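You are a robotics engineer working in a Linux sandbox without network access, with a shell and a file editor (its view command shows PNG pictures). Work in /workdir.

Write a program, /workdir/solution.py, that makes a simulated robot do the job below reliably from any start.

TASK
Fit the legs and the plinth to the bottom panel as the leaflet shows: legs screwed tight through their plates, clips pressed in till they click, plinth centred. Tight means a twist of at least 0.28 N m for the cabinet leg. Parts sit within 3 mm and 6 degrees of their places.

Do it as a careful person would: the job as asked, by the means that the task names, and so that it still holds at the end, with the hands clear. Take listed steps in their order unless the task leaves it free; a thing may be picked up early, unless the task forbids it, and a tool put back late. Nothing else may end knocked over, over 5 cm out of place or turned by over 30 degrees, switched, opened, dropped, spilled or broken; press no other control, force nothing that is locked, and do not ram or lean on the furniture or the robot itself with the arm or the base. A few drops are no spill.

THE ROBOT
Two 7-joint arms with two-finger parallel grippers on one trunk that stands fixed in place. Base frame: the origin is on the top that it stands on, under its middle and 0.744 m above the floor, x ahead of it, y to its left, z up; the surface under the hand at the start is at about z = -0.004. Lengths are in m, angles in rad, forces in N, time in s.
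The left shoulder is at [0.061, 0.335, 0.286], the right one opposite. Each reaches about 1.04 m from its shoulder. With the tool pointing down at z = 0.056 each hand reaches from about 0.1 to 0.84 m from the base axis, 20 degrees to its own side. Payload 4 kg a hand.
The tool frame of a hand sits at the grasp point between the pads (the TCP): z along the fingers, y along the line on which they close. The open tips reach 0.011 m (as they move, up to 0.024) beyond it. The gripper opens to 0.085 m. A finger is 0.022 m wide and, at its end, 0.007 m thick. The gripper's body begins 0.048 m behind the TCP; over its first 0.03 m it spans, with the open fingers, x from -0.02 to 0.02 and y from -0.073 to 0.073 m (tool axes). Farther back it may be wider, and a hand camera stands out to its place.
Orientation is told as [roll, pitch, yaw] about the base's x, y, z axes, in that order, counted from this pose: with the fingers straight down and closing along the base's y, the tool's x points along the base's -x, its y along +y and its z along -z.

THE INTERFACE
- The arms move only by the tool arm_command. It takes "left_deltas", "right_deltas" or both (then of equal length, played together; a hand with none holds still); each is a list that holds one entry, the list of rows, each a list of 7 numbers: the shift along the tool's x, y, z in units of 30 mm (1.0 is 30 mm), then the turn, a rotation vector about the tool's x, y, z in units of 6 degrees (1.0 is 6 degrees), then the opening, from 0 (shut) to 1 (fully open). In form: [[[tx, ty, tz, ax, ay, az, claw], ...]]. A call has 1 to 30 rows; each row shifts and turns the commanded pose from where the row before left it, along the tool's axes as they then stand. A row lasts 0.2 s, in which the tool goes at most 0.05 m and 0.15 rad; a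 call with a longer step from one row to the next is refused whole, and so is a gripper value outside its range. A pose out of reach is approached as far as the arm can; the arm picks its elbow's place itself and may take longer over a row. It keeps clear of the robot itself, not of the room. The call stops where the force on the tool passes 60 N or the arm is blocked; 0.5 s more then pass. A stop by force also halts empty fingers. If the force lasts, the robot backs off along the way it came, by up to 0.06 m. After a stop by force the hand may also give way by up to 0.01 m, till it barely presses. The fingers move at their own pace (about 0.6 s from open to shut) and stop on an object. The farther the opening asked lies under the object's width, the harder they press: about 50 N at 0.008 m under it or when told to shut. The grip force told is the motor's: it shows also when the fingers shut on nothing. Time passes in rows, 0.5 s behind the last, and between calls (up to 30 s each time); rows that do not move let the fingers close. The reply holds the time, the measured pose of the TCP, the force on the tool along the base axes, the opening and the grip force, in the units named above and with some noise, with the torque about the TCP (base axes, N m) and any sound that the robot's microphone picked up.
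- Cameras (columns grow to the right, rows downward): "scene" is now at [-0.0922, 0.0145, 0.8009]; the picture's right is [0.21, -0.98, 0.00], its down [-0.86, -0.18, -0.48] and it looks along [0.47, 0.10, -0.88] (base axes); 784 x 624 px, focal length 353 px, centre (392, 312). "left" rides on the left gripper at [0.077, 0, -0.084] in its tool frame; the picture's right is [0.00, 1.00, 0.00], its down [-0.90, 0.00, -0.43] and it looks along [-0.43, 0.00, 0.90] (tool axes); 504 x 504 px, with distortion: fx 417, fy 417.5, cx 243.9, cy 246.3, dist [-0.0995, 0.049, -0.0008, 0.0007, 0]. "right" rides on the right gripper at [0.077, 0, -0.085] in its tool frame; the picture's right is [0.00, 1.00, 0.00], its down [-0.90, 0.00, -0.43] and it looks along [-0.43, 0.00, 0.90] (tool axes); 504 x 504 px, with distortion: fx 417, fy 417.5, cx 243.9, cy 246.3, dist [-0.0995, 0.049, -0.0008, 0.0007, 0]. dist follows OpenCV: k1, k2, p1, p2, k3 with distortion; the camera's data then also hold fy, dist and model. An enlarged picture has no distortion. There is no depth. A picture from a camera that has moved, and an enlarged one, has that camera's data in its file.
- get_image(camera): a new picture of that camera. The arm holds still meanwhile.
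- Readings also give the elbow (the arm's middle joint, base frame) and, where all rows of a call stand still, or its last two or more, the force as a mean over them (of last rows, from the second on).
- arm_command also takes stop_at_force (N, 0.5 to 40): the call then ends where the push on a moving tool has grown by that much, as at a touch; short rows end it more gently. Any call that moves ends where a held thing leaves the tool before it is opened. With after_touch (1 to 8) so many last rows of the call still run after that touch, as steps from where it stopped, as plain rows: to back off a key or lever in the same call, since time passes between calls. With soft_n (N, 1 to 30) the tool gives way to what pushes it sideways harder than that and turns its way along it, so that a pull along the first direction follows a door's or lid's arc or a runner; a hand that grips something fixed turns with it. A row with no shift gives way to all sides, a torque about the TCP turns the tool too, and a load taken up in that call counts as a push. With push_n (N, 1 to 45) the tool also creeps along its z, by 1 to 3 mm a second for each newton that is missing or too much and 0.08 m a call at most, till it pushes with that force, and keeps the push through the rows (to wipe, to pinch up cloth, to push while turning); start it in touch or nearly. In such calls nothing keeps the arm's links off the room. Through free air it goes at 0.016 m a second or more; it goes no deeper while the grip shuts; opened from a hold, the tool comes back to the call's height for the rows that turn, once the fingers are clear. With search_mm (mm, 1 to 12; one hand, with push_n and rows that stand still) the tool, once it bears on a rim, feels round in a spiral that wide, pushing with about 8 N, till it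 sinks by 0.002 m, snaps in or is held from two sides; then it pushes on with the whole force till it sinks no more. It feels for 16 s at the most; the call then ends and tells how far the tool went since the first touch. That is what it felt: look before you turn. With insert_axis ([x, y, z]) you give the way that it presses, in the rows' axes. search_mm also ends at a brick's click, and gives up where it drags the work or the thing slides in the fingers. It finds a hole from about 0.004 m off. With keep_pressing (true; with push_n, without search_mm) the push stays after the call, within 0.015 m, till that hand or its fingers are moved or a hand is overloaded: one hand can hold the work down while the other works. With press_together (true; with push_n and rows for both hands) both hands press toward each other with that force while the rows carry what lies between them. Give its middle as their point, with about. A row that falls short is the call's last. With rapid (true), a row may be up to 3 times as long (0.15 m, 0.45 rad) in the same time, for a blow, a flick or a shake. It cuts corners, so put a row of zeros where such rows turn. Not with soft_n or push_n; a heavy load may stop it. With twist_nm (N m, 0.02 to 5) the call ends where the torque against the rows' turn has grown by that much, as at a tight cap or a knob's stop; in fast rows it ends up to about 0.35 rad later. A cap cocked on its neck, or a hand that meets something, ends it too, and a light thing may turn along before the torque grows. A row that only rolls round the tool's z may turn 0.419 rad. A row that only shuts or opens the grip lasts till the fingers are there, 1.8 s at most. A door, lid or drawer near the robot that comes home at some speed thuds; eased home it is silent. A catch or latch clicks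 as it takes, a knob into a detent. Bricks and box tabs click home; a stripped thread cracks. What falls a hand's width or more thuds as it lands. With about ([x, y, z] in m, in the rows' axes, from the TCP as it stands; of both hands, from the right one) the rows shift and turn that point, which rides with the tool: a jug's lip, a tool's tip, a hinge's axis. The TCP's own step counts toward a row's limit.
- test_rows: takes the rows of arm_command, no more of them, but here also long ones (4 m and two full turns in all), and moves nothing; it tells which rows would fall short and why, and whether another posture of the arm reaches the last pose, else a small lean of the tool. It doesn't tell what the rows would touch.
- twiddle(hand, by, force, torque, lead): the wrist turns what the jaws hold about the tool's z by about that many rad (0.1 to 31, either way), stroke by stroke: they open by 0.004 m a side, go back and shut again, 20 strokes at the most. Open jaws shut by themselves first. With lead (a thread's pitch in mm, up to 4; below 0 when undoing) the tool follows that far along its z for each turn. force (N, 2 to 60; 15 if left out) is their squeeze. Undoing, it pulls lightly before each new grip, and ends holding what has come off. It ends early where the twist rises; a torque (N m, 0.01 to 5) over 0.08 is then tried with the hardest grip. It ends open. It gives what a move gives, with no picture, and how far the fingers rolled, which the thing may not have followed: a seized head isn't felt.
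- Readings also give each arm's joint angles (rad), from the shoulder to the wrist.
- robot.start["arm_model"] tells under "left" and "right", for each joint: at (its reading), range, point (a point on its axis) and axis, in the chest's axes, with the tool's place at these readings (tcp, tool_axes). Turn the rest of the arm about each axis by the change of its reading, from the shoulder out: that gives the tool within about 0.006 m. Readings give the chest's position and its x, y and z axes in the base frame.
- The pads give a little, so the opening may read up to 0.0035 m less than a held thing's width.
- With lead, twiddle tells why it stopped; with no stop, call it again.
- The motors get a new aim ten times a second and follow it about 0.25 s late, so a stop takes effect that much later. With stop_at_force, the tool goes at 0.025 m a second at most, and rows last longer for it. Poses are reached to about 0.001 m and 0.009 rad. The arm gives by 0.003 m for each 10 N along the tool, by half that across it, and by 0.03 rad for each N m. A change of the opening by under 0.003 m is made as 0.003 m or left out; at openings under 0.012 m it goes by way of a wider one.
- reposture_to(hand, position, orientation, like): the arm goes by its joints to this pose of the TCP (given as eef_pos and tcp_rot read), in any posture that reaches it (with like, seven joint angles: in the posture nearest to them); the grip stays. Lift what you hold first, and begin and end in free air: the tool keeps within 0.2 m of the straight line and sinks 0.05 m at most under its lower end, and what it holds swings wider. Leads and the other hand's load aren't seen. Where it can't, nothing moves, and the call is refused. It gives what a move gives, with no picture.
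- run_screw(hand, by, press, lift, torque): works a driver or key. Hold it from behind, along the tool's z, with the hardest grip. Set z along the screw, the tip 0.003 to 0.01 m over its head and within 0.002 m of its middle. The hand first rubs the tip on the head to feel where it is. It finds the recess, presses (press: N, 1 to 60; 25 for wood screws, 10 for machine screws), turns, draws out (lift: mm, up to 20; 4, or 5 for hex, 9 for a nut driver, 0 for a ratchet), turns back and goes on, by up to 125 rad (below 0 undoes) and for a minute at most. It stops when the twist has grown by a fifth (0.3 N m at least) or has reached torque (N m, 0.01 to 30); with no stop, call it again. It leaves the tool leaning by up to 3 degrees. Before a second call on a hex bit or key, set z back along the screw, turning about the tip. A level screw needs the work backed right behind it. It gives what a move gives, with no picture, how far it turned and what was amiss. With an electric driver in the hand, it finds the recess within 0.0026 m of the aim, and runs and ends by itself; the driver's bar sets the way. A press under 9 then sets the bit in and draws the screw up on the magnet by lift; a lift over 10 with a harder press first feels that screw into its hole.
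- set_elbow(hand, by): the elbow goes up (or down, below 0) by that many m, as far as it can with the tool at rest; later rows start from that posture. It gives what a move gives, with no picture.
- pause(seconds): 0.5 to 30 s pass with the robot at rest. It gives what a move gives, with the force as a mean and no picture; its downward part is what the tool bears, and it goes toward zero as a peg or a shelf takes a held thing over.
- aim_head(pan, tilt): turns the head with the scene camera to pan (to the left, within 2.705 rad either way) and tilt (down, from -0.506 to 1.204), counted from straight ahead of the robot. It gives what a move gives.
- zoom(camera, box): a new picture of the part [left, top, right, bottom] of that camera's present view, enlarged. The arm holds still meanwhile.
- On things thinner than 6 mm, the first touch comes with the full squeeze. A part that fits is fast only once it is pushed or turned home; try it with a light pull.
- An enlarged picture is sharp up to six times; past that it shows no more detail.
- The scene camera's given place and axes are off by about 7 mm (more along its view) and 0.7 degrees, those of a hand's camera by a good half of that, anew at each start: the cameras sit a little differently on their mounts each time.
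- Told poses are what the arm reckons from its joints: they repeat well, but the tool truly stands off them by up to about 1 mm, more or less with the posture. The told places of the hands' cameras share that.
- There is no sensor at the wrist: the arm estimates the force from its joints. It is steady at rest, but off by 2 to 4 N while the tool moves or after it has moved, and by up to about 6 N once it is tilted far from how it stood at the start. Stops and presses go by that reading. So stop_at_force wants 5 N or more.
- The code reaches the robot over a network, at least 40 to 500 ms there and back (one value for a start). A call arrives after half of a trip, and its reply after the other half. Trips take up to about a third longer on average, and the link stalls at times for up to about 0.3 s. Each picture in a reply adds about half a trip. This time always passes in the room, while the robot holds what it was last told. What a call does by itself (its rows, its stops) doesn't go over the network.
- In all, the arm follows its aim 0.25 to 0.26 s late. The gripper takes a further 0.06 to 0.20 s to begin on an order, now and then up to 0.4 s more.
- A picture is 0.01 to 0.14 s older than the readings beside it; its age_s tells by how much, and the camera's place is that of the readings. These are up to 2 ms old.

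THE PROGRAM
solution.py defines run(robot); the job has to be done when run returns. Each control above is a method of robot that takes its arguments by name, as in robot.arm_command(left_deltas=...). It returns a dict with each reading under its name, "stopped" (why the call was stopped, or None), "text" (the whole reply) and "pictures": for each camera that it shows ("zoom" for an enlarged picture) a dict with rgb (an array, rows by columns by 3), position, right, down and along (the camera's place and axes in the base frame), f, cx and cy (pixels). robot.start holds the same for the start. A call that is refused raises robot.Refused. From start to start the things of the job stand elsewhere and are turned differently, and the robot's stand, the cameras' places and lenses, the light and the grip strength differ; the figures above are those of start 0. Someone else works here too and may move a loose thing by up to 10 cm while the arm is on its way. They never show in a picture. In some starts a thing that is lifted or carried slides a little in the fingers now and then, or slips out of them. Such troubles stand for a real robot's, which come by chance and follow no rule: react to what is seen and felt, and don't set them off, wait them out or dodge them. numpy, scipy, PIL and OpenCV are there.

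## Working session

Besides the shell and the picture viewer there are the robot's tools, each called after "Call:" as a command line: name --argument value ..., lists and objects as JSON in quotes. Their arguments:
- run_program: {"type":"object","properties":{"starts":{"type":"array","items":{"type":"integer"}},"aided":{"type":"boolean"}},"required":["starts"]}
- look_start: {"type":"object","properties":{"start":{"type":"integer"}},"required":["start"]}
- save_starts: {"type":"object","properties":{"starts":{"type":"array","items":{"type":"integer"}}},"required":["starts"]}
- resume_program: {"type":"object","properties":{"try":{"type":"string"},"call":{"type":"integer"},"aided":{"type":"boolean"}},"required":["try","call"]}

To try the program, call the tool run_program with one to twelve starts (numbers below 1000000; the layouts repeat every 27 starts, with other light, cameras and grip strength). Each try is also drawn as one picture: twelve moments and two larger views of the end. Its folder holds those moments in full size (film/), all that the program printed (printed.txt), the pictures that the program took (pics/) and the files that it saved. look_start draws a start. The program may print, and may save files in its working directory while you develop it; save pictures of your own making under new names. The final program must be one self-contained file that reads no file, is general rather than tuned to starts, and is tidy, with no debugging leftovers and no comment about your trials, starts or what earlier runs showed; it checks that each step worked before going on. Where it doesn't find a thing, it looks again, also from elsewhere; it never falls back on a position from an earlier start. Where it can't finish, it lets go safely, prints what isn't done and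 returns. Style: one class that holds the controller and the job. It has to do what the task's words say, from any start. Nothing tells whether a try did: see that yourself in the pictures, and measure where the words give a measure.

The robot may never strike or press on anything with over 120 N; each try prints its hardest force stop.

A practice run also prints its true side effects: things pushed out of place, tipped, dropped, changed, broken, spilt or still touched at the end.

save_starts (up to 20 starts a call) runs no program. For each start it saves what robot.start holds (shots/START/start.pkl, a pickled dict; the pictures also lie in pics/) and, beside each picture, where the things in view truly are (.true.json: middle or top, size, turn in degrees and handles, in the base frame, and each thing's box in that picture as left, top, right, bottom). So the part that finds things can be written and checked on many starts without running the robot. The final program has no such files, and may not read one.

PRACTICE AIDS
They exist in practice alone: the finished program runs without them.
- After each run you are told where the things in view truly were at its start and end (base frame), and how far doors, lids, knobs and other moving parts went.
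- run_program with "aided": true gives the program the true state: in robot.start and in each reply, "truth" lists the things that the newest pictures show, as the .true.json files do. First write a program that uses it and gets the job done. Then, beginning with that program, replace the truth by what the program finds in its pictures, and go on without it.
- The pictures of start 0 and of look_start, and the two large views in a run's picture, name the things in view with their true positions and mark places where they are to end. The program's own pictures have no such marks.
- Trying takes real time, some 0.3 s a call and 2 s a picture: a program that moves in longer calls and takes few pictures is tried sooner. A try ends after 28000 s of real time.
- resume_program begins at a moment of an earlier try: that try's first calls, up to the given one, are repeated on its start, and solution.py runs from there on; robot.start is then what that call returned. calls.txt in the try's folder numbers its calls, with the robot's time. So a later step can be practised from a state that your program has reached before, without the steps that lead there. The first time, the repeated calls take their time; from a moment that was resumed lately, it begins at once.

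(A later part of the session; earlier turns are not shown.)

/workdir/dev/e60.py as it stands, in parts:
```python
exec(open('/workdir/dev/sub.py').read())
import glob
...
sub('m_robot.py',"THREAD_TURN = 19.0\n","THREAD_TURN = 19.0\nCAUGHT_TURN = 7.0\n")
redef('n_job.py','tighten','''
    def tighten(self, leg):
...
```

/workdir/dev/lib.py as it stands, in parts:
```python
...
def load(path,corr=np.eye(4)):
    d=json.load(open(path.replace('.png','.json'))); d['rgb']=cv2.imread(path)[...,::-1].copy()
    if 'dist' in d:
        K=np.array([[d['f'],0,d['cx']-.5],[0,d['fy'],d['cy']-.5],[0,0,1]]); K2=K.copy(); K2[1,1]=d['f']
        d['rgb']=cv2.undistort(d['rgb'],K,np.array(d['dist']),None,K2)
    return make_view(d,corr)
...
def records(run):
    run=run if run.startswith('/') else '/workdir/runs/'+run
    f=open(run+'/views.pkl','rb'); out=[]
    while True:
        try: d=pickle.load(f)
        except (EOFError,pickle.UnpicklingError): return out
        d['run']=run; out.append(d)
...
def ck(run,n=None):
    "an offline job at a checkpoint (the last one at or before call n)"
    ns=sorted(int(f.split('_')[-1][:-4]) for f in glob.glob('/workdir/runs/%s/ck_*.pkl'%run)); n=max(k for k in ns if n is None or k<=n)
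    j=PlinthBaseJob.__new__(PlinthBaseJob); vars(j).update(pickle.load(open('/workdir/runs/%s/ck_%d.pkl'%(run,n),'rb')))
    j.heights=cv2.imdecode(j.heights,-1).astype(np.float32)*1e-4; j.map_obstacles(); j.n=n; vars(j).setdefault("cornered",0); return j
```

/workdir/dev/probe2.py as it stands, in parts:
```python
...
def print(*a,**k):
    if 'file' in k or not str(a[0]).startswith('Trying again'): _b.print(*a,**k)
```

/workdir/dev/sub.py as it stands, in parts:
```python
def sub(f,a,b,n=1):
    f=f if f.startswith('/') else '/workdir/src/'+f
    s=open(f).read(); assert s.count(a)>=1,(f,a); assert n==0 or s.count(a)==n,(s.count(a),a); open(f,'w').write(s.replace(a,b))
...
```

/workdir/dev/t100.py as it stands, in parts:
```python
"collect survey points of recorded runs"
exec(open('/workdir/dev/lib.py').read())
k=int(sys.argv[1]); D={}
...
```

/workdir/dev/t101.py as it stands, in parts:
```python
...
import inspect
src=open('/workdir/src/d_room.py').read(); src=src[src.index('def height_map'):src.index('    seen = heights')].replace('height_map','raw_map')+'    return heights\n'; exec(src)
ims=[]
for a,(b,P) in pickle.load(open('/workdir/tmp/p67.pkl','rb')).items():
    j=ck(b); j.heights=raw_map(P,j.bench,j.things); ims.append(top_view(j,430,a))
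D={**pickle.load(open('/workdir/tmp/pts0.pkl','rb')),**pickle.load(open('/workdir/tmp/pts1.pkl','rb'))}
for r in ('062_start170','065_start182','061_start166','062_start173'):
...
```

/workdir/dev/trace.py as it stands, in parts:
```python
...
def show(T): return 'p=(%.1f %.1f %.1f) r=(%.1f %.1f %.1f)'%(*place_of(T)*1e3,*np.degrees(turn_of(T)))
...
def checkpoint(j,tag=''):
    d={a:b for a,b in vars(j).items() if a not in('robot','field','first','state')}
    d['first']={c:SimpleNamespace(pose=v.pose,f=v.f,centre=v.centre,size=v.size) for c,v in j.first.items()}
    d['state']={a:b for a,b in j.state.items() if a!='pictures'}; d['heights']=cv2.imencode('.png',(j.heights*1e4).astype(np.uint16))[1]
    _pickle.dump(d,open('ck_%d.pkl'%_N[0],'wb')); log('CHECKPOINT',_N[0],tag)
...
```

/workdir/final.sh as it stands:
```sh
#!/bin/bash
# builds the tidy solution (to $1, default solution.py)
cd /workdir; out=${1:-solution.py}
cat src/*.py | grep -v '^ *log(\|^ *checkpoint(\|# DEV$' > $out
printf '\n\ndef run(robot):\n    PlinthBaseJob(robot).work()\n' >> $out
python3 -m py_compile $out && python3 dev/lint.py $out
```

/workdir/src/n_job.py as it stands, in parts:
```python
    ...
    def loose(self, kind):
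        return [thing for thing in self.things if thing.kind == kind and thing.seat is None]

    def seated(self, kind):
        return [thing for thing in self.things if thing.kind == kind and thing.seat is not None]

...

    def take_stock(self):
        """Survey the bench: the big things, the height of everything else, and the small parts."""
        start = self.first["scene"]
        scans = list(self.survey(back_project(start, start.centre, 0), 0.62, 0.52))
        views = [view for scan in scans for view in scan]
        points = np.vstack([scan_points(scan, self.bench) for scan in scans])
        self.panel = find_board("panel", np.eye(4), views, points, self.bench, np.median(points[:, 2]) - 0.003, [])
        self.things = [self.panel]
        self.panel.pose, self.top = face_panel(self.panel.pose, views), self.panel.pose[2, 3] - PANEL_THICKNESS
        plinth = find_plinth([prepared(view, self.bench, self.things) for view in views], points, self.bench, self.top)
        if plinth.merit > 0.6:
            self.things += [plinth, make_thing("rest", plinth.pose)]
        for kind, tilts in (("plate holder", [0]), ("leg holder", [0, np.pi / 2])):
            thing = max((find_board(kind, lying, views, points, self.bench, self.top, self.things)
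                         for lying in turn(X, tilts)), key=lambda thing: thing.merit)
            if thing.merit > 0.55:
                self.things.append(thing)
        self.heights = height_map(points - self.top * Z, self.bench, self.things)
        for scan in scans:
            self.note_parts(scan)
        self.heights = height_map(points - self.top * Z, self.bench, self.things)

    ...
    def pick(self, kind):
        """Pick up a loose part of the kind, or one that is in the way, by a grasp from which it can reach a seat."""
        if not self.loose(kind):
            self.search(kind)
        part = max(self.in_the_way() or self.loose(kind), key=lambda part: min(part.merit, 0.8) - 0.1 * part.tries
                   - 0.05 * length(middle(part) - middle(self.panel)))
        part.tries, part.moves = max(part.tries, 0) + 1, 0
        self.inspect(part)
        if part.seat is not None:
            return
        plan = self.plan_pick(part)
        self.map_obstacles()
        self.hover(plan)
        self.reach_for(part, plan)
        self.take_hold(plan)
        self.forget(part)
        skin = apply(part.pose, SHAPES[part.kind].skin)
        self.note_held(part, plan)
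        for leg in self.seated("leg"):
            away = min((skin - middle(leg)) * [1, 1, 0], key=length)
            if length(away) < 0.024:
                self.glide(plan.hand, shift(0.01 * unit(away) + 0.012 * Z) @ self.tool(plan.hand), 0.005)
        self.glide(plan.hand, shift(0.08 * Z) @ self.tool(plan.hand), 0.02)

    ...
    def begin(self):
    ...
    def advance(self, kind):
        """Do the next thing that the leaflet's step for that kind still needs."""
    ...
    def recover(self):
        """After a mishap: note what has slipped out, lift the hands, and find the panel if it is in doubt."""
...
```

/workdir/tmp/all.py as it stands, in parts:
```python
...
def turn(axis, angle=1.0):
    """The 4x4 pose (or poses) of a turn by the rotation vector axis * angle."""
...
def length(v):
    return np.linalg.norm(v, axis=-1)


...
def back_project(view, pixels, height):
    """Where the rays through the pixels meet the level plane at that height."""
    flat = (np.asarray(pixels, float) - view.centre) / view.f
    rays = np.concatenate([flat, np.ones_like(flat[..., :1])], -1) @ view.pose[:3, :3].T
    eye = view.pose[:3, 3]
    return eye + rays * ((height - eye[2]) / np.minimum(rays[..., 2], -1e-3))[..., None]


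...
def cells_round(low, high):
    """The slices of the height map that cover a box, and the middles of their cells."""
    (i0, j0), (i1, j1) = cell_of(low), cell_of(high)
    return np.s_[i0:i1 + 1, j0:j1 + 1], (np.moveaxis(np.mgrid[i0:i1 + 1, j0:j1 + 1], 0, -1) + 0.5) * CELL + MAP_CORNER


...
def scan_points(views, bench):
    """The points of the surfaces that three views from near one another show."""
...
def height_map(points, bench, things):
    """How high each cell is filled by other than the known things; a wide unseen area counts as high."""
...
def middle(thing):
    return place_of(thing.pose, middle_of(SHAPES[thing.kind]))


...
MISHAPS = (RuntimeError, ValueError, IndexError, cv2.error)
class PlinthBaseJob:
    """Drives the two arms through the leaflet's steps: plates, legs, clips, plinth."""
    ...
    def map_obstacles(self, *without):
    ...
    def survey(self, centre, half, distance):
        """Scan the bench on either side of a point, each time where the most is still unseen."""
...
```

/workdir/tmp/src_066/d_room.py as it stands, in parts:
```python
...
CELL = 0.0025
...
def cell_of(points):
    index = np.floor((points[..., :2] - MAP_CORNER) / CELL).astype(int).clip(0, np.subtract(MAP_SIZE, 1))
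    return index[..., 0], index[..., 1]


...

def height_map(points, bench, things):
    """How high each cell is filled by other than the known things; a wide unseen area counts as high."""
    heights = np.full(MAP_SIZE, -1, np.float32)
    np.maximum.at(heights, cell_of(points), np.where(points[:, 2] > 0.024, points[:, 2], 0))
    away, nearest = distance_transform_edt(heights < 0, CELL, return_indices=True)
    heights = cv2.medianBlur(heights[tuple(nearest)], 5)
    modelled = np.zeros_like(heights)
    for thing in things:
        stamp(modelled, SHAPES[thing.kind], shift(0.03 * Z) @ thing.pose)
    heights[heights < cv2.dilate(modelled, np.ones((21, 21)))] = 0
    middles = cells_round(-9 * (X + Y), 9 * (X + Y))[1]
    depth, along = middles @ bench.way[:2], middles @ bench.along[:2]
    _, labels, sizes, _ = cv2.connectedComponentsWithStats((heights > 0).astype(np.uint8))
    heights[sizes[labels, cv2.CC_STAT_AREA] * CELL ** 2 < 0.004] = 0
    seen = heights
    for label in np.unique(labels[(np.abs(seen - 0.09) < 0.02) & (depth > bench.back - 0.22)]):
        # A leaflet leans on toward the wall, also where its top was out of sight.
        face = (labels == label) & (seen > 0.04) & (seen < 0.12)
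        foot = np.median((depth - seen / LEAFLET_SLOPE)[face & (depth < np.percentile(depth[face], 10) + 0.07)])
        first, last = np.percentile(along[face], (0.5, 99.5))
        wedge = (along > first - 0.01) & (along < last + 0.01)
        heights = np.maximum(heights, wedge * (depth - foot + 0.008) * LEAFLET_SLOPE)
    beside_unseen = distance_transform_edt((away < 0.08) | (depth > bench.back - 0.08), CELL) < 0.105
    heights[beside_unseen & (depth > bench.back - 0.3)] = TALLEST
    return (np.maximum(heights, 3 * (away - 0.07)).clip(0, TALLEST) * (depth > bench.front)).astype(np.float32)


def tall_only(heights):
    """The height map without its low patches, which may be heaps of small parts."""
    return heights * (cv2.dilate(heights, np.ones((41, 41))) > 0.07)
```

View /workdir/tmp/a.png

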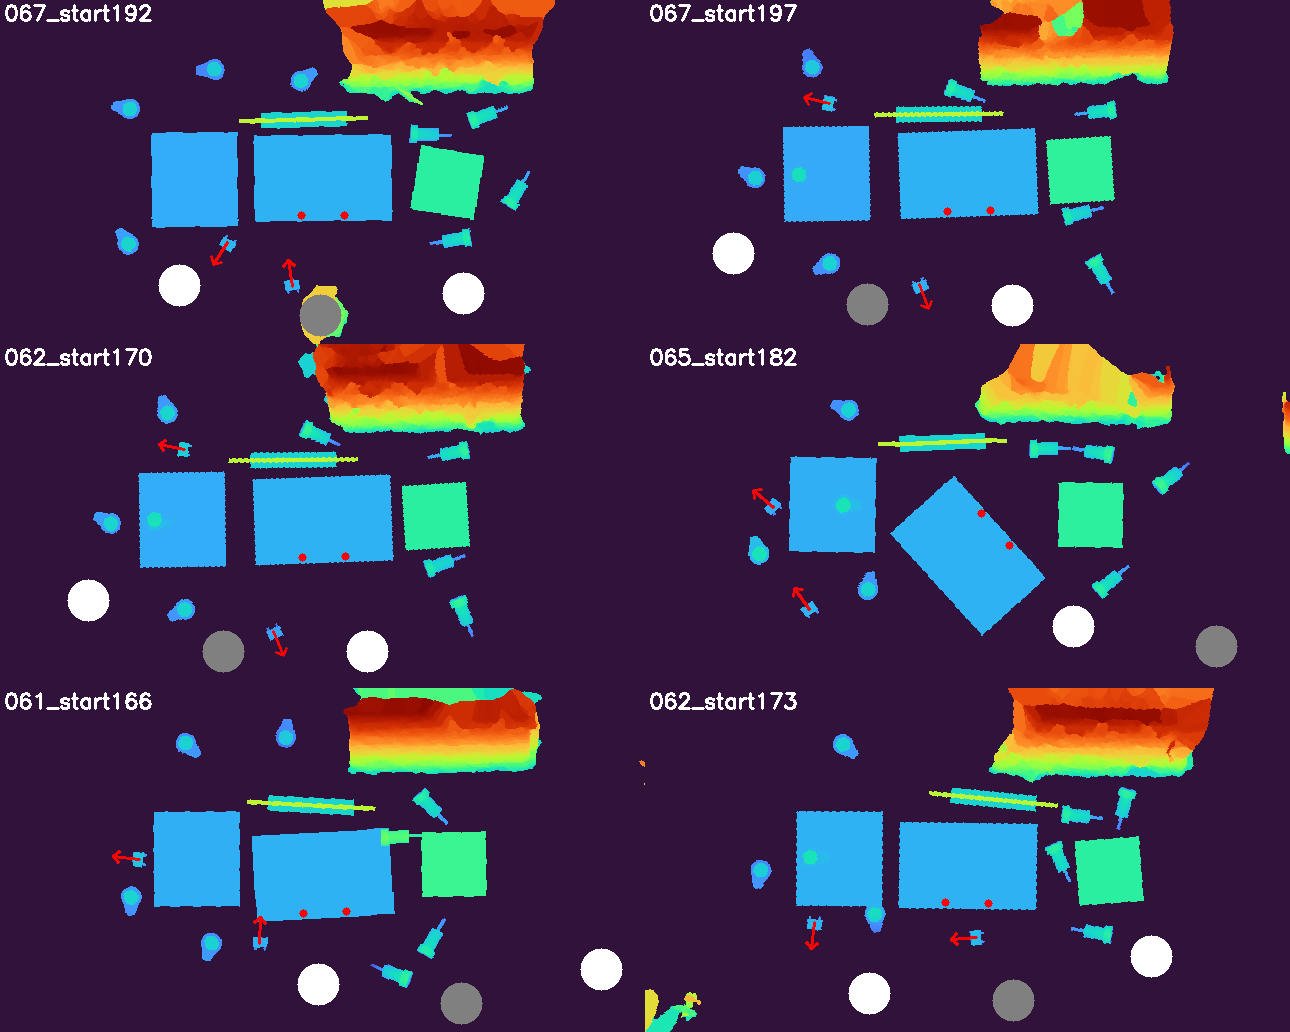

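```bash
cd /workdir && python3 - <<'E'
exec(open('dev/sub.py').read())
sub('d_room.py','''    seen = heights
    for label in np.unique(labels[(np.abs(seen - 0.09) < 0.02) & (depth > bench.back - 0.22)]):
''','''    seen = heights * (depth < bench.back - 0.08)
    for label in np.unique(labels[(np.abs(seen - 0.09) < 0.02) & (depth > bench.back - 0.22)]):
''')
E
cat > dev/t102.py <<'E'
exec(open('/workdir/dev/lib.py').read())
src=open('/workdir/tmp/src_066/d_room.py').read(); exec(src[src.index('def height_map'):src.index('def tall_only')].replace('height_map','old_map'))
D={**pickle.load(open('/workdir/tmp/pts0.pkl','rb')),**pickle.load(open('/workdir/tmp/pts1.pkl','rb'))}
L=[(r,r,n,P) for r,(n,P) in sorted(D.items())]+[(a,b,None,P) for a,(b,P) in pickle.load(open('/workdir/tmp/p67.pkl','rb')).items()]
rows=[]
for name,r,n,P in L:
    j=ck(r,n); b=j.bench
    T=[t for d in records(r)[:40] for t in d['truth'] or [] if t['name']=='leaflet']
    T=list({tuple(t['centre']):t for t in T}.values())
    if not T: continue
    t=min(T,key=lambda t:length(np.array(t['centre'])-middle(j.panel))); c=np.array(t['centre'])*[1,1,0]
    ax=turn(Z,np.radians(t['yaw']))[:3,0]; ax*=np.sign(ax@b.along); w=np.cross(ax,Z)
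    out=[]; Hs=[]
    for f in(old_map,height_map):
        H=f(P.astype(float),b,j.things); Hs.append(H); u=np.arange(-0.4,0.4,0.0025)
        up=H[cell_of(c-0.03*w+u[:,None]*ax)]>0.08; k=len(u)//2
        lo=u[:k][~up[:k]].max(initial=-.4); hi=u[k:][~up[k:]].min(initial=.4)
        g=np.moveaxis(np.mgrid[-0.2:0.2:0.005,0.01:0.12:0.005],0,-1)
        under=(g[...,1]*1.9-H[cell_of(c+(g[...,1:]-0.0965)*w+g[...,:1]*ax)]).max()
        out+=[(-lo-0.21)*1e3,(hi-0.21)*1e3,under*1e3]
    rows.append(out)
    if np.abs(np.subtract(out[:3],out[3:])).max()>15 or min(out[3:5])<-8 or max(out[3:5])>40: print(name,np.round(out),'foot %.0f'%((b.back-c@b.way+0.0965)*1e3),'lower area %.3f'%((Hs[0]-Hs[1]>0.05).sum()*CELL**2))
print(len(rows)); print(np.percentile(rows,[0,5,50,95,100],axis=0).round())
E
python3 dev/t102.py
```

```text
044_start106 [20. 50.  2. 30. 15.  1.] foot 186 lower area 0.012
044_start84 [82. 73. -6. 22.  5. -6.] foot 204 lower area 0.042
044_start91 [90. 45. -4. 22. -2. -4.] foot 175 lower area 0.036
045_start119 [190.  20. -12. 190.  20. -12.] foot 218 lower area 0.000
045_start121 [50.  8. -4. 42.  8. -4.] foot 195 lower area 0.003
045_start123 [158.  15. -10.  72.  18. -10.] foot 216 lower area 0.034
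045_start132 [ 17.  55. -10.  25.  20. -10.] foot 201 lower area 0.013
046_start123 [ 62.  18. -10.  62.  18. -10.] foot 216 lower area 0.000
046_start91 [92. 38.  6. 22.  5.  6.] foot 175 lower area 0.033
047_start111 [47. 23. -5. 42. 25. -5.] foot 188 lower area 0.003
047_start112 [ 47.  73. -11.  30.  15. -11.] foot 193 lower area 0.028
047_start114 [150.   8.  -7.  40.  10.  -7.] foot 216 lower area 0.038
050_start114 [142.   3.  -9.  42.   8.  -9.] foot 216 lower area 0.034
050_start122 [12. -2.  1. 32.  8. -3.] foot 225 lower area 0.000
050_start138 [55. 10. -7. 52.  8. -7.] foot 191 lower area 0.002
051_start141 [190.  20.  13.  70.  20.  -1.] foot 187 lower area 0.007
051_start142 [55. 20.  4. 22. 20.  4.] foot 195 lower area 0.011
051_start145 [ 22. 115.   4.  27.   0.   4.] foot 213 lower area 0.039
052_start146 [140.   8.  -4.  20.  10.  -4.] foot 211 lower area 0.037
052_start148 [ 65.  13. -11.  45.  13. -11.] foot 203 lower area 0.008
052_start151 [40.  8. -9. 20. 10. -9.] foot 246 lower area 0.009
052_start152 [15. 48. -4. 20. 45. -5.] foot 208 lower area 0.001
061_start138 [75.  3. -7. 52.  5. -7.] foot 191 lower area 0.008
061_start162 [50. 25. -3. 72. 28. -4.] foot 207 lower area 0.000
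061_start188 [62. 70. -9. 55. 13. -9.] foot 208 lower area 0.023
062_start169 [85.  5. -7. 30. 13. -7.] foot 175 lower area 0.015
062_start170 [20. 75. -7. 20. 23. -7.] foot 214 lower area 0.019
067_start192 [ 10. 110. -10.  17.  18. -10.] foot 224 lower area 0.032
067_start197 [17. 88. -5. 22. 10. -5.] foot 208 lower area 0.028
72
[[  7.  -2. -15.   7.  -2. -15.]
 [  7.   4. -12.   9.   5. -12.]
 [ 22.  13.  -6.  22.  13.  -6.]
 [146.  74.   4.  66.  26.   3.]
 [190. 115.  13. 190.  45.   6.]]
```

```bash
cd /workdir && python3 - <<'E'
exec(open('dev/sub.py').read())
sub('n_job.py','''    def take_stock(self):
        """Survey the bench: the big things, the height of everything else, and the small parts."""
        start = self.first["scene"]
        scans = list(self.survey(back_project(start, start.centre, 0), 0.62, 0.52))
        views = [view for scan in scans for view in scan]
        points = np.vstack([scan_points(scan, self.bench) for scan in scans])
''','''    def survey_bench(self):
        """Scans of the whole place of work, and the points of the surfaces that they show."""
        start = self.first["scene"]
        scans = list(self.survey(back_project(start, start.centre, 0), 0.62, 0.52))
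        return scans, np.vstack([scan_points(scan, self.bench) for scan in scans])

    def doubt_obstacles(self):
        """Survey the bench again, and keep in the height map only what that bears out."""
        self.map_obstacles()
        points = self.survey_bench()[1]
        self.heights = np.minimum(self.heights, height_map(points - self.top * Z, self.bench, self.things))

    def take_stock(self):
        """Survey the bench: the big things, the height of everything else, and the small parts."""
        scans, points = self.survey_bench()
        views = [view for scan in scans for view in scan]
''')
sub('n_job.py','''        part.tries, part.moves = max(part.tries, 0) + 1, 0
''','''        part.tries, part.moves = max(part.tries, 0) + 1, 0
        if part.tries in (5, 15, 30):
            self.doubt_obstacles()
''')
E
cat > dev/r69.py <<'E'
def run(robot):
    j=PlinthBaseJob(robot); j.begin(); checkpoint(j,'begun')
    p=min(j.loose('plate'),key=lambda p:length(middle(p)-[.549,.052,0]))
    for q in j.loose('plate'):
        if q is not p: q.tries=40
    j.heights[cells_round(middle(p)-[.04,.12,0],middle(p)+[.2,.02,0])[0]]=0.2
    for k in range(9):
        try: j.advance('plate')
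        except MISHAPS as e: print('mishap',e); j.mishaps+=1; j.recover()
        if j.seated('plate'): break
    checkpoint(j,'end'); print('seated',len(j.seated('plate')))
E
./final.sh tmp/final_069.py; ./build.sh dev/trace.py dev/r69.py
```

```text
unused: ['run', '__init__']
unused local smooth_costs {'result'}
2470 lines; longer than 120: 0 max 120
```

Call:
run_program --starts '[192]' --aided true

```text
start 192: the program ran to its end; ended at 290 s after 191 calls; force stops 0; side effects: none; picture: runs/069_start192/film.png
truly, at the start (base frame, m): bottom panel middle [0.32, 0.004, 0.002], turned -88.0 degrees; leg plate middle [0.563, 0.269, 0.008], turned 96.0 degrees; leg plate middle [0.549, 0.052, 0.008], turned -51.0 degrees; leg plate middle [0.472, 0.466, 0.008], turned 80.0 degrees; plinth board middle [0.455, 0.051, 0.038], turned -87.0 degrees; cabinet leg middle [0.183, -0.297, 0.011], turned 21.0 degrees; cabinet leg middle [0.308, -0.452, 0.011], turned 55.0 degrees; cabinet leg middle [0.426, -0.243, 0.011], turned -20.0 degrees; cabinet leg middle [0.478, -0.378, 0.011], turned 14.0 degrees; plinth clip middle [0.164, 0.219, 0.003], turned -121.0 degrees; plinth clip middle [0.066, 0.067, 0.003], turned 100.0 degrees; leaflet middle [0.612, -0.258, 0.126], turned -88.0 degrees; plinth rest middle [0.455, 0.051, 0.007], turned -87.0 degrees; leg holder middle [0.317, -0.286, 0.014], turned -98.0 degrees; plate holder middle [0.309, 0.302, 0.001], turned -88.0 degrees; bush plate middle [0.326, -0.623, 0.0], turned -88.0 degrees
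truly, at the end (base frame, m): bottom panel middle [0.32, 0.004, 0.002], turned -88.0 degrees; leg plate middle [0.563, 0.269, 0.008], turned 96.0 degrees; leg plate middle [0.274, -0.119, 0.016], turned -88.0 degrees; leg plate middle [0.472, 0.466, 0.008], turned 80.0 degrees; plinth board middle [0.455, 0.051, 0.038], turned -87.0 degrees; cabinet leg middle [0.183, -0.297, 0.011], turned 21.0 degrees; cabinet leg middle [0.308, -0.452, 0.011], turned 55.0 degrees; cabinet leg middle [0.426, -0.243, 0.011], turned -20.0 degrees; cabinet leg middle [0.478, -0.378, 0.011], turned 14.0 degrees; plinth clip middle [0.164, 0.219, 0.003], turned -121.0 degrees; plinth clip middle [0.066, 0.067, 0.003], turned 100.0 degrees; leg holder middle [0.317, -0.286, 0.014], turned -98.0 degrees; plinth rest middle [0.455, 0.051, 0.007], turned -87.0 degrees; leaflet middle [0.612, -0.258, 0.126], turned -88.0 degrees; plate holder middle [0.309, 0.302, 0.001], turned -88.0 degrees
mishap no way to take the plate to a seat
mishap no way to take the plate to a seat
mishap no way to take the plate to a seat
mishap no way to take the plate to a seat
mishap the plate has been moved
mishap the plate is not where it was
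seated 1
```

```bash
cd /workdir && ./final.sh && cmp solution.py tmp/final_069.py && cp -r src tmp/src_070 && diff solution.py tmp/final_066.py | wc -l
```

```text
unused: ['run', '__init__']
unused local smooth_costs {'result'}
2470 lines; longer than 120: 0 max 120
27
```

Call:
run_program --starts '[219,224,198,200,201,204,118]'

```text
start 219: the simulator could not run this start; take another

start 224: the simulator could not run this start; take another

start 198: the simulator could not run this start; take another

start 200: the simulator could not run this start; take another

start 201: the simulator could not run this start; take another

start 204: the simulator could not run this start; take another

start 118: the simulator could not run this start; take another
```

```bash
cd /workdir; df -h . /tmp | cat; free -m; du -sh runs tmp shots 2>/dev/null; ls -d runs/07* 2>/dev/null; for d in runs/07*; do echo $d $(ls $d) $(wc -l < $d/calls.txt); tail -2 $d/printed.txt; done 2>&1 | head -30; ps aux --sort=-%cpu | head -5 | cut -c1-160
```

```text
Filesystem      Size  Used Avail Use% Mounted on
/dev/vda        252G   20G   63G  24% /
/dev/vda        252G   20G   63G  24% /
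               total        used        free      shared  buff/cache   available
Mem:            3984         380        3296          13         603        3603
Swap:              0           0           0
18G	runs
327M	tmp
114M	shots
runs/070_start118
runs/070_start198
runs/070_start200
runs/070_start201
runs/070_start204
runs/070_start219
runs/070_start224
bash: line 925: runs/070_start118/calls.txt: No such file or directory
runs/070_start118 pics printed.txt solution.py
Trying again: no way to take the leg to a seat
bash: line 925: runs/070_start198/calls.txt: No such file or directory
runs/070_start198 pics printed.txt solution.py
bash: line 925: runs/070_start200/calls.txt: No such file or directory
runs/070_start200 pics printed.txt solution.py
Trying again: stopped (left hand): the held thing left the tool; the commanded pose is now the measured one
bash: line 925: runs/070_start201/calls.txt: No such file or directory
runs/070_start201 pics printed.txt solution.py
bash: line 925: runs/070_start204/calls.txt: No such file or directory
runs/070_start204 pics printed.txt solution.py
Trying again: the plate has been moved
bash: line 925: runs/070_start219/calls.txt: No such file or directory
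runs/070_start219 pics printed.txt solution.py
Trying again: reposture_to was refused: it found no way there; nothing moved
Trying again: the fingers did not get round the leg
bash: line 925: runs/070_start224/calls.txt: No such file or directory
runs/070_start224 pics printed.txt solution.py
Trying again: the plate is not where it was
Trying again: the fingers did not get round the plate
USER       PID %CPU %MEM    VSZ   RSS TTY      STAT START   TIME COMMAND
root         1  0.4  0.4  70552 16708 ?        S<Ll Jan04  10:41 /process_api --firecracker-init --addr 0.0.0.0:2024 --max-ws-buffer-size 32768 --block-local-co
root     32112  0.3  0.0      0     0 ?        I    Jan04   5:33 [kdamond.0]
root        51  0.1  0.0      0     0 ?        S    Jan04   2:11 [kswapd0]
```

```bash
cd /workdir && for d in runs/070*; do echo $d $(ls $d/pics | wc -l) $(stat -c %y $d/pics | cut -c12-19); uniq -c $d/printed.txt | cut -c1-110; done; cmp solution.py tmp/final_069.py
```

```text
runs/070_start118 246 18:38:46
      1 Trying again: no way to take the leg to a seat
runs/070_start198 232 18:38:44
runs/070_start200 240 18:38:41
      1 Trying again: stopped (left hand): the held thing left the tool; the commanded pose is now the measure
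runs/070_start201 232 18:38:51
runs/070_start204 192 18:38:49
      1 Trying again: the plate has been moved
runs/070_start219 228 18:38:37
      1 Trying again: stopped (right hand): the held thing left the tool; the commanded pose is now the measur
      1 Trying again: the plate is not where it was
      1 Trying again: reposture_to was refused: it found no way there; nothing moved
      1 Trying again: the fingers did not get round the leg
runs/070_start224 214 18:38:50
      1 Trying again: stopped in row 4 (right hand): the held thing left the tool; the commanded pose is now t
      1 Trying again: the plate is not where it was
      1 Trying again: the fingers did not get round the plate
```

Call:
run_program --starts '[246,251,225,226,227,228]'

```text
start 246: the program ran to its end; ended at 1502 s after 900 calls; force stops 0; side effects: none; picture: runs/071_start246/film.png
truly, at the start (base frame, m): bottom panel middle [0.32, 0.004, 0.002], turned -88.0 degrees; leg plate middle [0.563, 0.269, 0.008], turned 96.0 degrees; leg plate middle [0.549, 0.052, 0.008], turned -51.0 degrees; leg plate middle [0.472, 0.466, 0.008], turned 80.0 degrees; plinth board middle [0.455, 0.051, 0.038], turned -87.0 degrees; cabinet leg middle [0.183, -0.294, 0.011], turned 21.0 degrees; cabinet leg middle [0.307, -0.473, 0.011], turned -88.0 degrees; cabinet leg middle [0.425, -0.248, 0.011], turned -23.0 degrees; cabinet leg middle [0.477, -0.391, 0.011], turned 5.0 degrees; plinth clip middle [0.164, 0.219, 0.003], turned -121.0 degrees; plinth clip middle [0.066, 0.067, 0.003], turned 100.0 degrees; plinth rest middle [0.455, 0.051, 0.007], turned -87.0 degrees; leg holder middle [0.317, -0.286, 0.014], turned -98.0 degrees; leaflet middle [0.612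, -0.258, 0.126], turned -88.0 degrees; plate holder middle [0.309, 0.302, 0.001], turned -88.0 degrees
truly, at the end (base frame, m): bottom panel middle [0.322, 0.007, 0.002], turned -92.0 degrees; leg plate middle [0.377, 0.126, 0.016], turned 88.0 degrees; leg plate middle [0.368, -0.117, 0.016], turned -92.0 degrees; leg plate middle [0.277, 0.131, 0.016], turned 88.0 degrees; leg plate middle [0.267, -0.113, 0.016], turned -92.0 degrees; plinth board middle [0.235, 0.011, 0.052], turned -92.0 degrees; cabinet leg middle [0.268, -0.103, 0.046], turned -30.0 degrees; cabinet leg middle [0.368, -0.107, 0.046], turned -177.0 degrees; cabinet leg middle [0.277, 0.121, 0.046], turned -102.0 degrees; cabinet leg middle [0.377, 0.117, 0.046], turned -146.0 degrees; plinth clip middle [0.232, -0.039, 0.018], turned 88.0 degrees; plinth clip middle [0.236, 0.06, 0.018], turned 87.0 degrees; plinth rest middle [0.455, 0.051, 0.007], turned -87.0 degrees; plate holder middle [0.309, 0.302, 0.001], turned -88.0 degrees; leg holder middle [0.317, -0.286, 0.014], turned -98.0 degrees; leaflet middle [0.612, -0.258, 0.126], turned -88.0 degrees
Trying again: the plate has been moved
Trying again: the plate is not where it was
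A leg is tight, with 1.04 N m after 3.1 turns.
A leg is tight, with 1.31 N m after 3.1 turns.
A leg is tight, with 1.11 N m after 3.1 turns.
A leg is tight, with 1.03 N m after 3.1 turns.
All parts are fitted: 2 clicks were heard, and the plinth is 0.2 mm off centre.

start 251: the program ran to its end; ended at 1557 s after 826 calls; force stops 0; side effects: none; picture: runs/071_start251/film.png
truly, at the start (base frame, m): bottom panel middle [0.344, -0.172, 0.007], turned -77.0 degrees; leg plate middle [0.53, 0.233, 0.013], turned 30.0 degrees; leg plate middle [0.075, 0.112, 0.013], turned 128.0 degrees; leg plate middle [0.274, 0.204, 0.019], turned -79.0 degrees; leg plate middle [0.249, 0.32, 0.013], turned 73.0 degrees; plinth board middle [0.467, -0.08, 0.043], turned -79.0 degrees; cabinet leg middle [0.534, -0.132, 0.016], turned -167.0 degrees; cabinet leg middle [0.542, -0.429, 0.016], turned 86.0 degrees; cabinet leg middle [0.31, -0.458, 0.016], turned -127.0 degrees; plinth clip middle [0.069, -0.109, 0.009], turned -57.0 degrees; plinth clip middle [0.445, 0.175, 0.009], turned -179.0 degrees; leg holder middle [0.399, -0.427, 0.019], turned -76.0 degrees; leaflet middle [0.673, -0.355, 0.132], turned -79.0 degrees; plinth rest middle [0.467, -0.08, 0.012], turned -79.0 degrees; plate holder middle [0.284, 0.149, 0.006], turned -79.0 degrees; bush plate middle [0.449, -0.761, 0.005], turned -79.0 degrees
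truly, at the end (base frame, m): bottom panel middle [0.343, -0.172, 0.007], turned -88.0 degrees; leg plate middle [0.298, -0.296, 0.021], turned -88.0 degrees; leg plate middle [0.288, -0.053, 0.021], turned 92.0 degrees; leg plate middle [0.398, -0.292, 0.021], turned -88.0 degrees; leg plate middle [0.388, -0.049, 0.021], turned 92.0 degrees; plinth board middle [0.255, -0.175, 0.057], turned -88.0 degrees; cabinet leg middle [0.388, -0.058, 0.051], turned -159.0 degrees; cabinet leg middle [0.397, -0.282, 0.051], turned 59.0 degrees; cabinet leg middle [0.298, -0.286, 0.051], turned 90.0 degrees; cabinet leg middle [0.289, -0.062, 0.051], turned -82.0 degrees; plinth clip middle [0.253, -0.126, 0.024], turned 92.0 degrees; plinth clip middle [0.257, -0.226, 0.024], turned -88.0 degrees; plinth rest middle [0.468, -0.079, 0.012], turned -80.0 degrees; leg holder middle [0.399, -0.427, 0.019], turned -76.0 degrees; leaflet middle [0.673, -0.355, 0.132], turned -79.0 degrees; plate holder middle [0.284, 0.149, 0.006], turned -79.0 degrees
A leg is tight, with 0.89 N m after 3.1 turns.
A leg is tight, with 0.79 N m after 3.0 turns.
A leg is tight, with 0.82 N m after 3.1 turns.
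A leg is tight, with 0.83 N m after 3.1 turns.
All parts are fitted: 2 clicks were heard, and the plinth is 0.9 mm off centre.

start 225: the program ran to its end; ended at 1495 s after 894 calls; force stops 0; side effects: none; picture: runs/071_start225/film.png
truly, at the start (base frame, m): bottom panel middle [0.298, -0.099, 0.007], turned 90.0 degrees; leg plate middle [0.459, 0.153, 0.013], turned 176.0 degrees; leg plate middle [0.41, 0.342, 0.013], turned -176.0 degrees; leg plate middle [0.06, 0.194, 0.013], turned 49.0 degrees; leg plate middle [0.565, 0.168, 0.013], turned 55.0 degrees; plinth board middle [0.448, -0.049, 0.043], turned -89.0 degrees; cabinet leg middle [0.257, -0.539, 0.016], turned -114.0 degrees; cabinet leg middle [0.437, -0.439, 0.016], turned 122.0 degrees; cabinet leg middle [0.422, -0.35, 0.016], turned -178.0 degrees; plinth clip middle [0.144, 0.062, 0.008], turned -172.0 degrees; plinth clip middle [0.113, -0.114, 0.008], turned -103.0 degrees; leaflet middle [0.602, -0.353, 0.131], turned -87.0 degrees; leg holder middle [0.278, -0.384, 0.019], turned -91.0 degrees; plinth rest middle [0.448, -0.049, 0.012], turned -89.0 degrees; bush plate middle [0.331, -0.724, 0.005], turned -87.0 degrees; jig fence middle [0.419, -0.774, 0.006], turned -87.0 degrees
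truly, at the end (base frame, m): bottom panel middle [0.298, -0.1, 0.007], turned 84.0 degrees; leg plate middle [0.36, 0.016, 0.021], turned 84.0 degrees; leg plate middle [0.236, -0.217, 0.021], turned -96.0 degrees; leg plate middle [0.26, 0.026, 0.021], turned 85.0 degrees; leg plate middle [0.336, -0.226, 0.021], turned -96.0 degrees; plinth board middle [0.386, -0.108, 0.057], turned -96.0 degrees; cabinet leg middle [0.237, -0.207, 0.051], turned 142.0 degrees; cabinet leg middle [0.259, 0.016, 0.051], turned 150.0 degrees; cabinet leg middle [0.337, -0.217, 0.051], turned 107.0 degrees; cabinet leg middle [0.359, 0.006, 0.051], turned -145.0 degrees; plinth clip middle [0.381, -0.159, 0.023], turned -96.0 degrees; plinth clip middle [0.391, -0.059, 0.023], turned -96.0 degrees; plinth rest middle [0.448, -0.049, 0.012], turned -88.0 degrees; leg holder middle [0.278, -0.384, 0.019], turned -91.0 degrees; plate holder middle [0.295, 0.201, 0.006], turned -87.0 degrees
A leg is tight, with 0.87 N m after 3.1 turns.
A leg is tight, with 0.89 N m after 3.1 turns.
A leg is tight, with 1.03 N m after 3.1 turns.
A leg is tight, with 0.98 N m after 3.0 turns.
Trying again: a clip is not in its seat
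All parts are fitted: 2 clicks were heard, and the plinth is 0.6 mm off centre.

start 226: the program ran to its end; ended at 1487 s after 837 calls; force stops 0; side effects: none; picture: runs/071_start226/film.png
truly, at the start (base frame, m): bottom panel middle [0.303, 0.019, -0.001], turned -76.0 degrees; leg plate middle [0.493, 0.365, 0.005], turned 131.0 degrees; leg plate middle [0.224, 0.501, 0.005], turned -18.0 degrees; leg plate middle [0.088, 0.22, 0.005], turned -53.0 degrees; plinth board middle [0.43, 0.132, 0.035], turned -76.0 degrees; cabinet leg middle [0.205, -0.114, 0.012], turned 48.0 degrees; cabinet leg middle [0.374, -0.417, 0.008], turned 3.0 degrees; cabinet leg middle [0.183, -0.258, 0.008], turned -162.0 degrees; cabinet leg middle [0.437, -0.159, 0.008], turned -129.0 degrees; plinth clip middle [0.394, 0.485, 0.001], turned 100.0 degrees; plinth clip middle [0.08, 0.048, 0.001], turned 91.0 degrees; plinth rest middle [0.43, 0.132, 0.004], turned -76.0 degrees; leaflet middle [0.644, -0.185, 0.124], turned -79.0 degrees; plate holder middle [0.239, 0.324, -0.002], turned -77.0 degrees; leg holder middle [0.357, -0.265, 0.011], turned 103.0 degrees
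truly, at the end (base frame, m): bottom panel middle [0.299, 0.021, -0.001], turned -82.0 degrees; leg plate middle [0.331, 0.149, 0.013], turned 98.0 degrees; leg plate middle [0.267, -0.107, 0.013], turned -82.0 degrees; leg plate middle [0.233, 0.134, 0.013], turned 98.0 degrees; leg plate middle [0.365, -0.093, 0.013], turned -82.0 degrees; plinth board middle [0.212, 0.008, 0.049], turned -82.0 degrees; cabinet leg middle [0.234, 0.125, 0.043], turned 14.0 degrees; cabinet leg middle [0.364, -0.083, 0.043], turned 72.0 degrees; cabinet leg middle [0.265, -0.097, 0.043], turned -14.0 degrees; cabinet leg middle [0.333, 0.139, 0.043], turned -144.0 degrees; plinth clip middle [0.205, 0.058, 0.016], turned 98.0 degrees; plinth clip middle [0.219, -0.041, 0.016], turned 98.0 degrees; plinth rest middle [0.43, 0.132, 0.004], turned -76.0 degrees; leg holder middle [0.357, -0.265, 0.011], turned 103.0 degrees; plate holder middle [0.239, 0.324, -0.002], turned -77.0 degrees; leaflet middle [0.644, -0.185, 0.124], turned -79.0 degrees
A leg is tight, with 0.89 N m after 3.0 turns.
A leg is tight, with 0.93 N m after 3.1 turns.
A leg is tight, with 0.85 N m after 3.0 turns.
A leg is tight, with 1.11 N m after 3.1 turns.
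All parts are fitted: 2 clicks were heard, and the plinth is 0.1 mm off centre.

start 227: the program ran to its end; ended at 1759 s after 902 calls; force stops 0; side effects: none; picture: runs/071_start227/film.png
truly, at the start (base frame, m): bottom panel middle [0.325, 0.064, 0.005], turned -98.0 degrees; leg plate middle [0.634, 0.309, 0.011], turned -140.0 degrees; leg plate middle [0.233, 0.292, 0.014], turned -180.0 degrees; leg plate middle [0.391, 0.414, 0.017], turned -98.0 degrees; leg plate middle [0.372, 0.547, 0.011], turned 162.0 degrees; plinth board middle [0.471, -0.014, 0.041], turned -103.0 degrees; cabinet leg middle [0.391, -0.215, 0.014], turned -29.0 degrees; cabinet leg middle [0.147, -0.199, 0.014], turned 20.0 degrees; cabinet leg middle [0.27, -0.136, 0.017], turned -129.0 degrees; cabinet leg middle [0.41, -0.304, 0.014], turned -132.0 degrees; plinth clip middle [0.244, 0.436, 0.007], turned -103.0 degrees; plinth clip middle [0.157, 0.064, 0.007], turned 177.0 degrees; plate holder middle [0.383, 0.359, 0.004], turned -98.0 degrees; leaflet middle [0.582, -0.246, 0.13], turned -98.0 degrees; plinth rest middle [0.471, -0.014, 0.01], turned -103.0 degrees; leg holder middle [0.271, -0.257, 0.017], turned -93.0 degrees
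truly, at the end (base frame, m): bottom panel middle [0.329, 0.06, 0.005], turned -103.0 degrees; leg plate middle [0.253, -0.048, 0.019], turned -103.0 degrees; leg plate middle [0.405, 0.167, 0.019], turned 77.0 degrees; leg plate middle [0.35, -0.069, 0.019], turned -103.0 degrees; leg plate middle [0.307, 0.19, 0.019], turned 78.0 degrees; plinth board middle [0.243, 0.08, 0.055], turned -103.0 degrees; cabinet leg middle [0.255, -0.038, 0.049], turned -97.0 degrees; cabinet leg middle [0.352, -0.06, 0.049], turned -4.0 degrees; cabinet leg middle [0.305, 0.18, 0.049], turned -77.0 degrees; cabinet leg middle [0.403, 0.158, 0.049], turned -103.0 degrees; plinth clip middle [0.232, 0.031, 0.022], turned 77.0 degrees; plinth clip middle [0.254, 0.128, 0.022], turned 76.0 degrees; plinth rest middle [0.471, -0.014, 0.01], turned -103.0 degrees; plate holder middle [0.383, 0.359, 0.004], turned -98.0 degrees; leg holder middle [0.271, -0.258, 0.017], turned -93.0 degrees
A leg is tight, with 0.65 N m after 3.1 turns.
A leg is tight, with 0.86 N m after 3.1 turns.
A leg is tight, with 0.67 N m after 3.0 turns.
A leg is tight, with 0.66 N m after 3.1 turns.
All parts are fitted: 2 clicks were heard, and the plinth is 0.0 mm off centre.

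start 228: the program ran to its end; ended at 1527 s after 793 calls; force stops 0; side effects: none; picture: runs/071_start228/film.png
truly, at the start (base frame, m): bottom panel middle [0.306, -0.105, -0.001], turned -91.0 degrees; leg plate middle [0.218, 0.363, 0.005], turned 15.0 degrees; leg plate middle [0.119, 0.041, 0.005], turned 48.0 degrees; leg plate middle [0.318, 0.308, 0.007], turned -74.0 degrees; leg plate middle [0.539, 0.101, 0.005], turned 74.0 degrees; plinth board middle [0.461, -0.054, 0.035], turned -88.0 degrees; cabinet leg middle [0.442, -0.294, 0.008], turned -14.0 degrees; cabinet leg middle [0.225, -0.557, 0.008], turned 153.0 degrees; cabinet leg middle [0.354, -0.555, 0.008], turned 32.0 degrees; plinth clip middle [0.09, 0.199, 0.0], turned 18.0 degrees; plinth clip middle [0.236, 0.143, 0.013], turned -88.0 degrees; leaflet middle [0.601, -0.383, 0.124], turned -90.0 degrees; plinth rest middle [0.461, -0.054, 0.004], turned -88.0 degrees; leg holder middle [0.323, -0.412, 0.011], turned -84.0 degrees; jig fence middle [0.403, -0.798, -0.002], turned -88.0 degrees; bush plate middle [0.317, -0.745, -0.003], turned -88.0 degrees
truly, at the end (base frame, m): bottom panel middle [0.307, -0.102, -0.001], turned -95.0 degrees; leg plate middle [0.248, -0.219, 0.013], turned -95.0 degrees; leg plate middle [0.267, 0.023, 0.013], turned 85.0 degrees; leg plate middle [0.347, -0.228, 0.013], turned -95.0 degrees; leg plate middle [0.367, 0.015, 0.013], turned 85.0 degrees; plinth board middle [0.219, -0.095, 0.049], turned -95.0 degrees; cabinet leg middle [0.348, -0.218, 0.043], turned 93.0 degrees; cabinet leg middle [0.366, 0.005, 0.043], turned -125.0 degrees; cabinet leg middle [0.248, -0.21, 0.043], turned 76.0 degrees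; cabinet leg middle [0.266, 0.014, 0.043], turned 138.0 degrees; plinth clip middle [0.215, -0.145, 0.016], turned 87.0 degrees; plinth clip middle [0.223, -0.045, 0.016], turned -93.0 degrees; plinth rest middle [0.461, -0.054, 0.004], turned -88.0 degrees; plate holder middle [0.305, 0.18, -0.002], turned -88.0 degrees; leg holder middle [0.323, -0.412, 0.011], turned -84.0 degrees; leaflet middle [0.601, -0.383, 0.124], turned -90.0 degrees
A leg is tight, with 0.80 N m after 3.1 turns.
A leg is tight, with 0.89 N m after 3.0 turns.
A leg is tight, with 0.86 N m after 3.1 turns.
A leg is tight, with 0.90 N m after 3.0 turns.
All parts are fitted: 2 clicks were heard, and the plinth is 0.2 mm off centre.
```

```bash
cd /workdir && python3 dev/chk.py <<'E'
246: panel [0.322, 0.007, 0.002] -92; plate [0.377, 0.126, 0.016] 88; plate [0.368, -0.117, 0.016] -92; plate [0.277, 0.131, 0.016] 88; plate [0.267, -0.113, 0.016] -92; plinth [0.235, 0.011, 0.052] -92; leg [0.268, -0.103, 0.046]; leg [0.368, -0.107, 0.046]; leg [0.277, 0.121, 0.046]; leg [0.377, 0.117, 0.046]; clip [0.232, -0.039, 0.018] 88; clip [0.236, 0.06, 0.018] 87
251: panel [0.343, -0.172, 0.007] -88; plate [0.298, -0.296, 0.021] -88; plate [0.288, -0.053, 0.021] 92; plate [0.398, -0.292, 0.021] -88; plate [0.388, -0.049, 0.021] 92; plinth [0.255, -0.175, 0.057] -88; leg [0.388, -0.058, 0.051]; leg [0.397, -0.282, 0.051]; leg [0.298, -0.286, 0.051]; leg [0.289, -0.062, 0.051]; clip [0.253, -0.126, 0.024] 92; clip [0.257, -0.226, 0.024] -88
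225: panel [0.298, -0.1, 0.007] 84; plate [0.36, 0.016, 0.021] 84; plate [0.236, -0.217, 0.021] -96; plate [0.26, 0.026, 0.021] 85; plate [0.336, -0.226, 0.021] -96; plinth [0.386, -0.108, 0.057] -96; leg [0.237, -0.207, 0.051]; leg [0.259, 0.016, 0.051]; leg [0.337, -0.217, 0.051]; leg [0.359, 0.006, 0.051]; clip [0.381, -0.159, 0.023] -96; clip [0.391, -0.059, 0.023] -96
226: panel [0.299, 0.021, -0.001] -82; plate [0.331, 0.149, 0.013] 98; plate [0.267, -0.107, 0.013] -82; plate [0.233, 0.134, 0.013] 98; plate [0.365, -0.093, 0.013] -82; plinth [0.212, 0.008, 0.049] -82; leg [0.234, 0.125, 0.043]; leg [0.364, -0.083, 0.043]; leg [0.265, -0.097, 0.043]; leg [0.333, 0.139, 0.043]; clip [0.205, 0.058, 0.016] 98; clip [0.219, -0.041, 0.016] 98
227: panel [0.329, 0.06, 0.005] -103; plate [0.253, -0.048, 0.019] -103; plate [0.405, 0.167, 0.019] 77; plate [0.35, -0.069, 0.019] -103; plate [0.307, 0.19, 0.019] 78; plinth [0.243, 0.08, 0.055] -103; leg [0.255, -0.038, 0.049]; leg [0.352, -0.06, 0.049]; leg [0.305, 0.18, 0.049]; leg [0.403, 0.158, 0.049]; clip [0.232, 0.031, 0.022] 77; clip [0.254, 0.128, 0.022] 76
228: panel [0.307, -0.102, -0.001] -95; plate [0.248, -0.219, 0.013] -95; plate [0.267, 0.023, 0.013] 85; plate [0.347, -0.228, 0.013] -95; plate [0.367, 0.015, 0.013] 85; plinth [0.219, -0.095, 0.049] -95; leg [0.348, -0.218, 0.043]; leg [0.366, 0.005, 0.043]; leg [0.248, -0.21, 0.043]; leg [0.266, 0.014, 0.043]; clip [0.215, -0.145, 0.016] 87; clip [0.223, -0.045, 0.016] -93
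E
cmp solution.py tmp/final_069.py
```

```text
246 plate 0.9mm 0deg leg 0.6mm 0deg clip 0.6mm 1deg plinth 1.0mm 0deg
251 plate 0.9mm 0deg leg 0.5mm 0deg clip 0.9mm 0deg plinth 0.5mm 0deg
225 plate 0.6mm 1deg leg 0.7mm 0deg clip 0.8mm 0deg plinth 0.7mm 0deg
226 plate 1.0mm 0deg leg 0.2mm 0deg clip 0.8mm 0deg plinth 0.8mm 0deg
227 plate 1.2mm 1deg leg 0.6mm 0deg clip 1.0mm 1deg plinth 0.3mm 0deg
228 plate 1.0mm 0deg leg 0.5mm 0deg clip 0.8mm 2deg plinth 0.4mm 0deg
```

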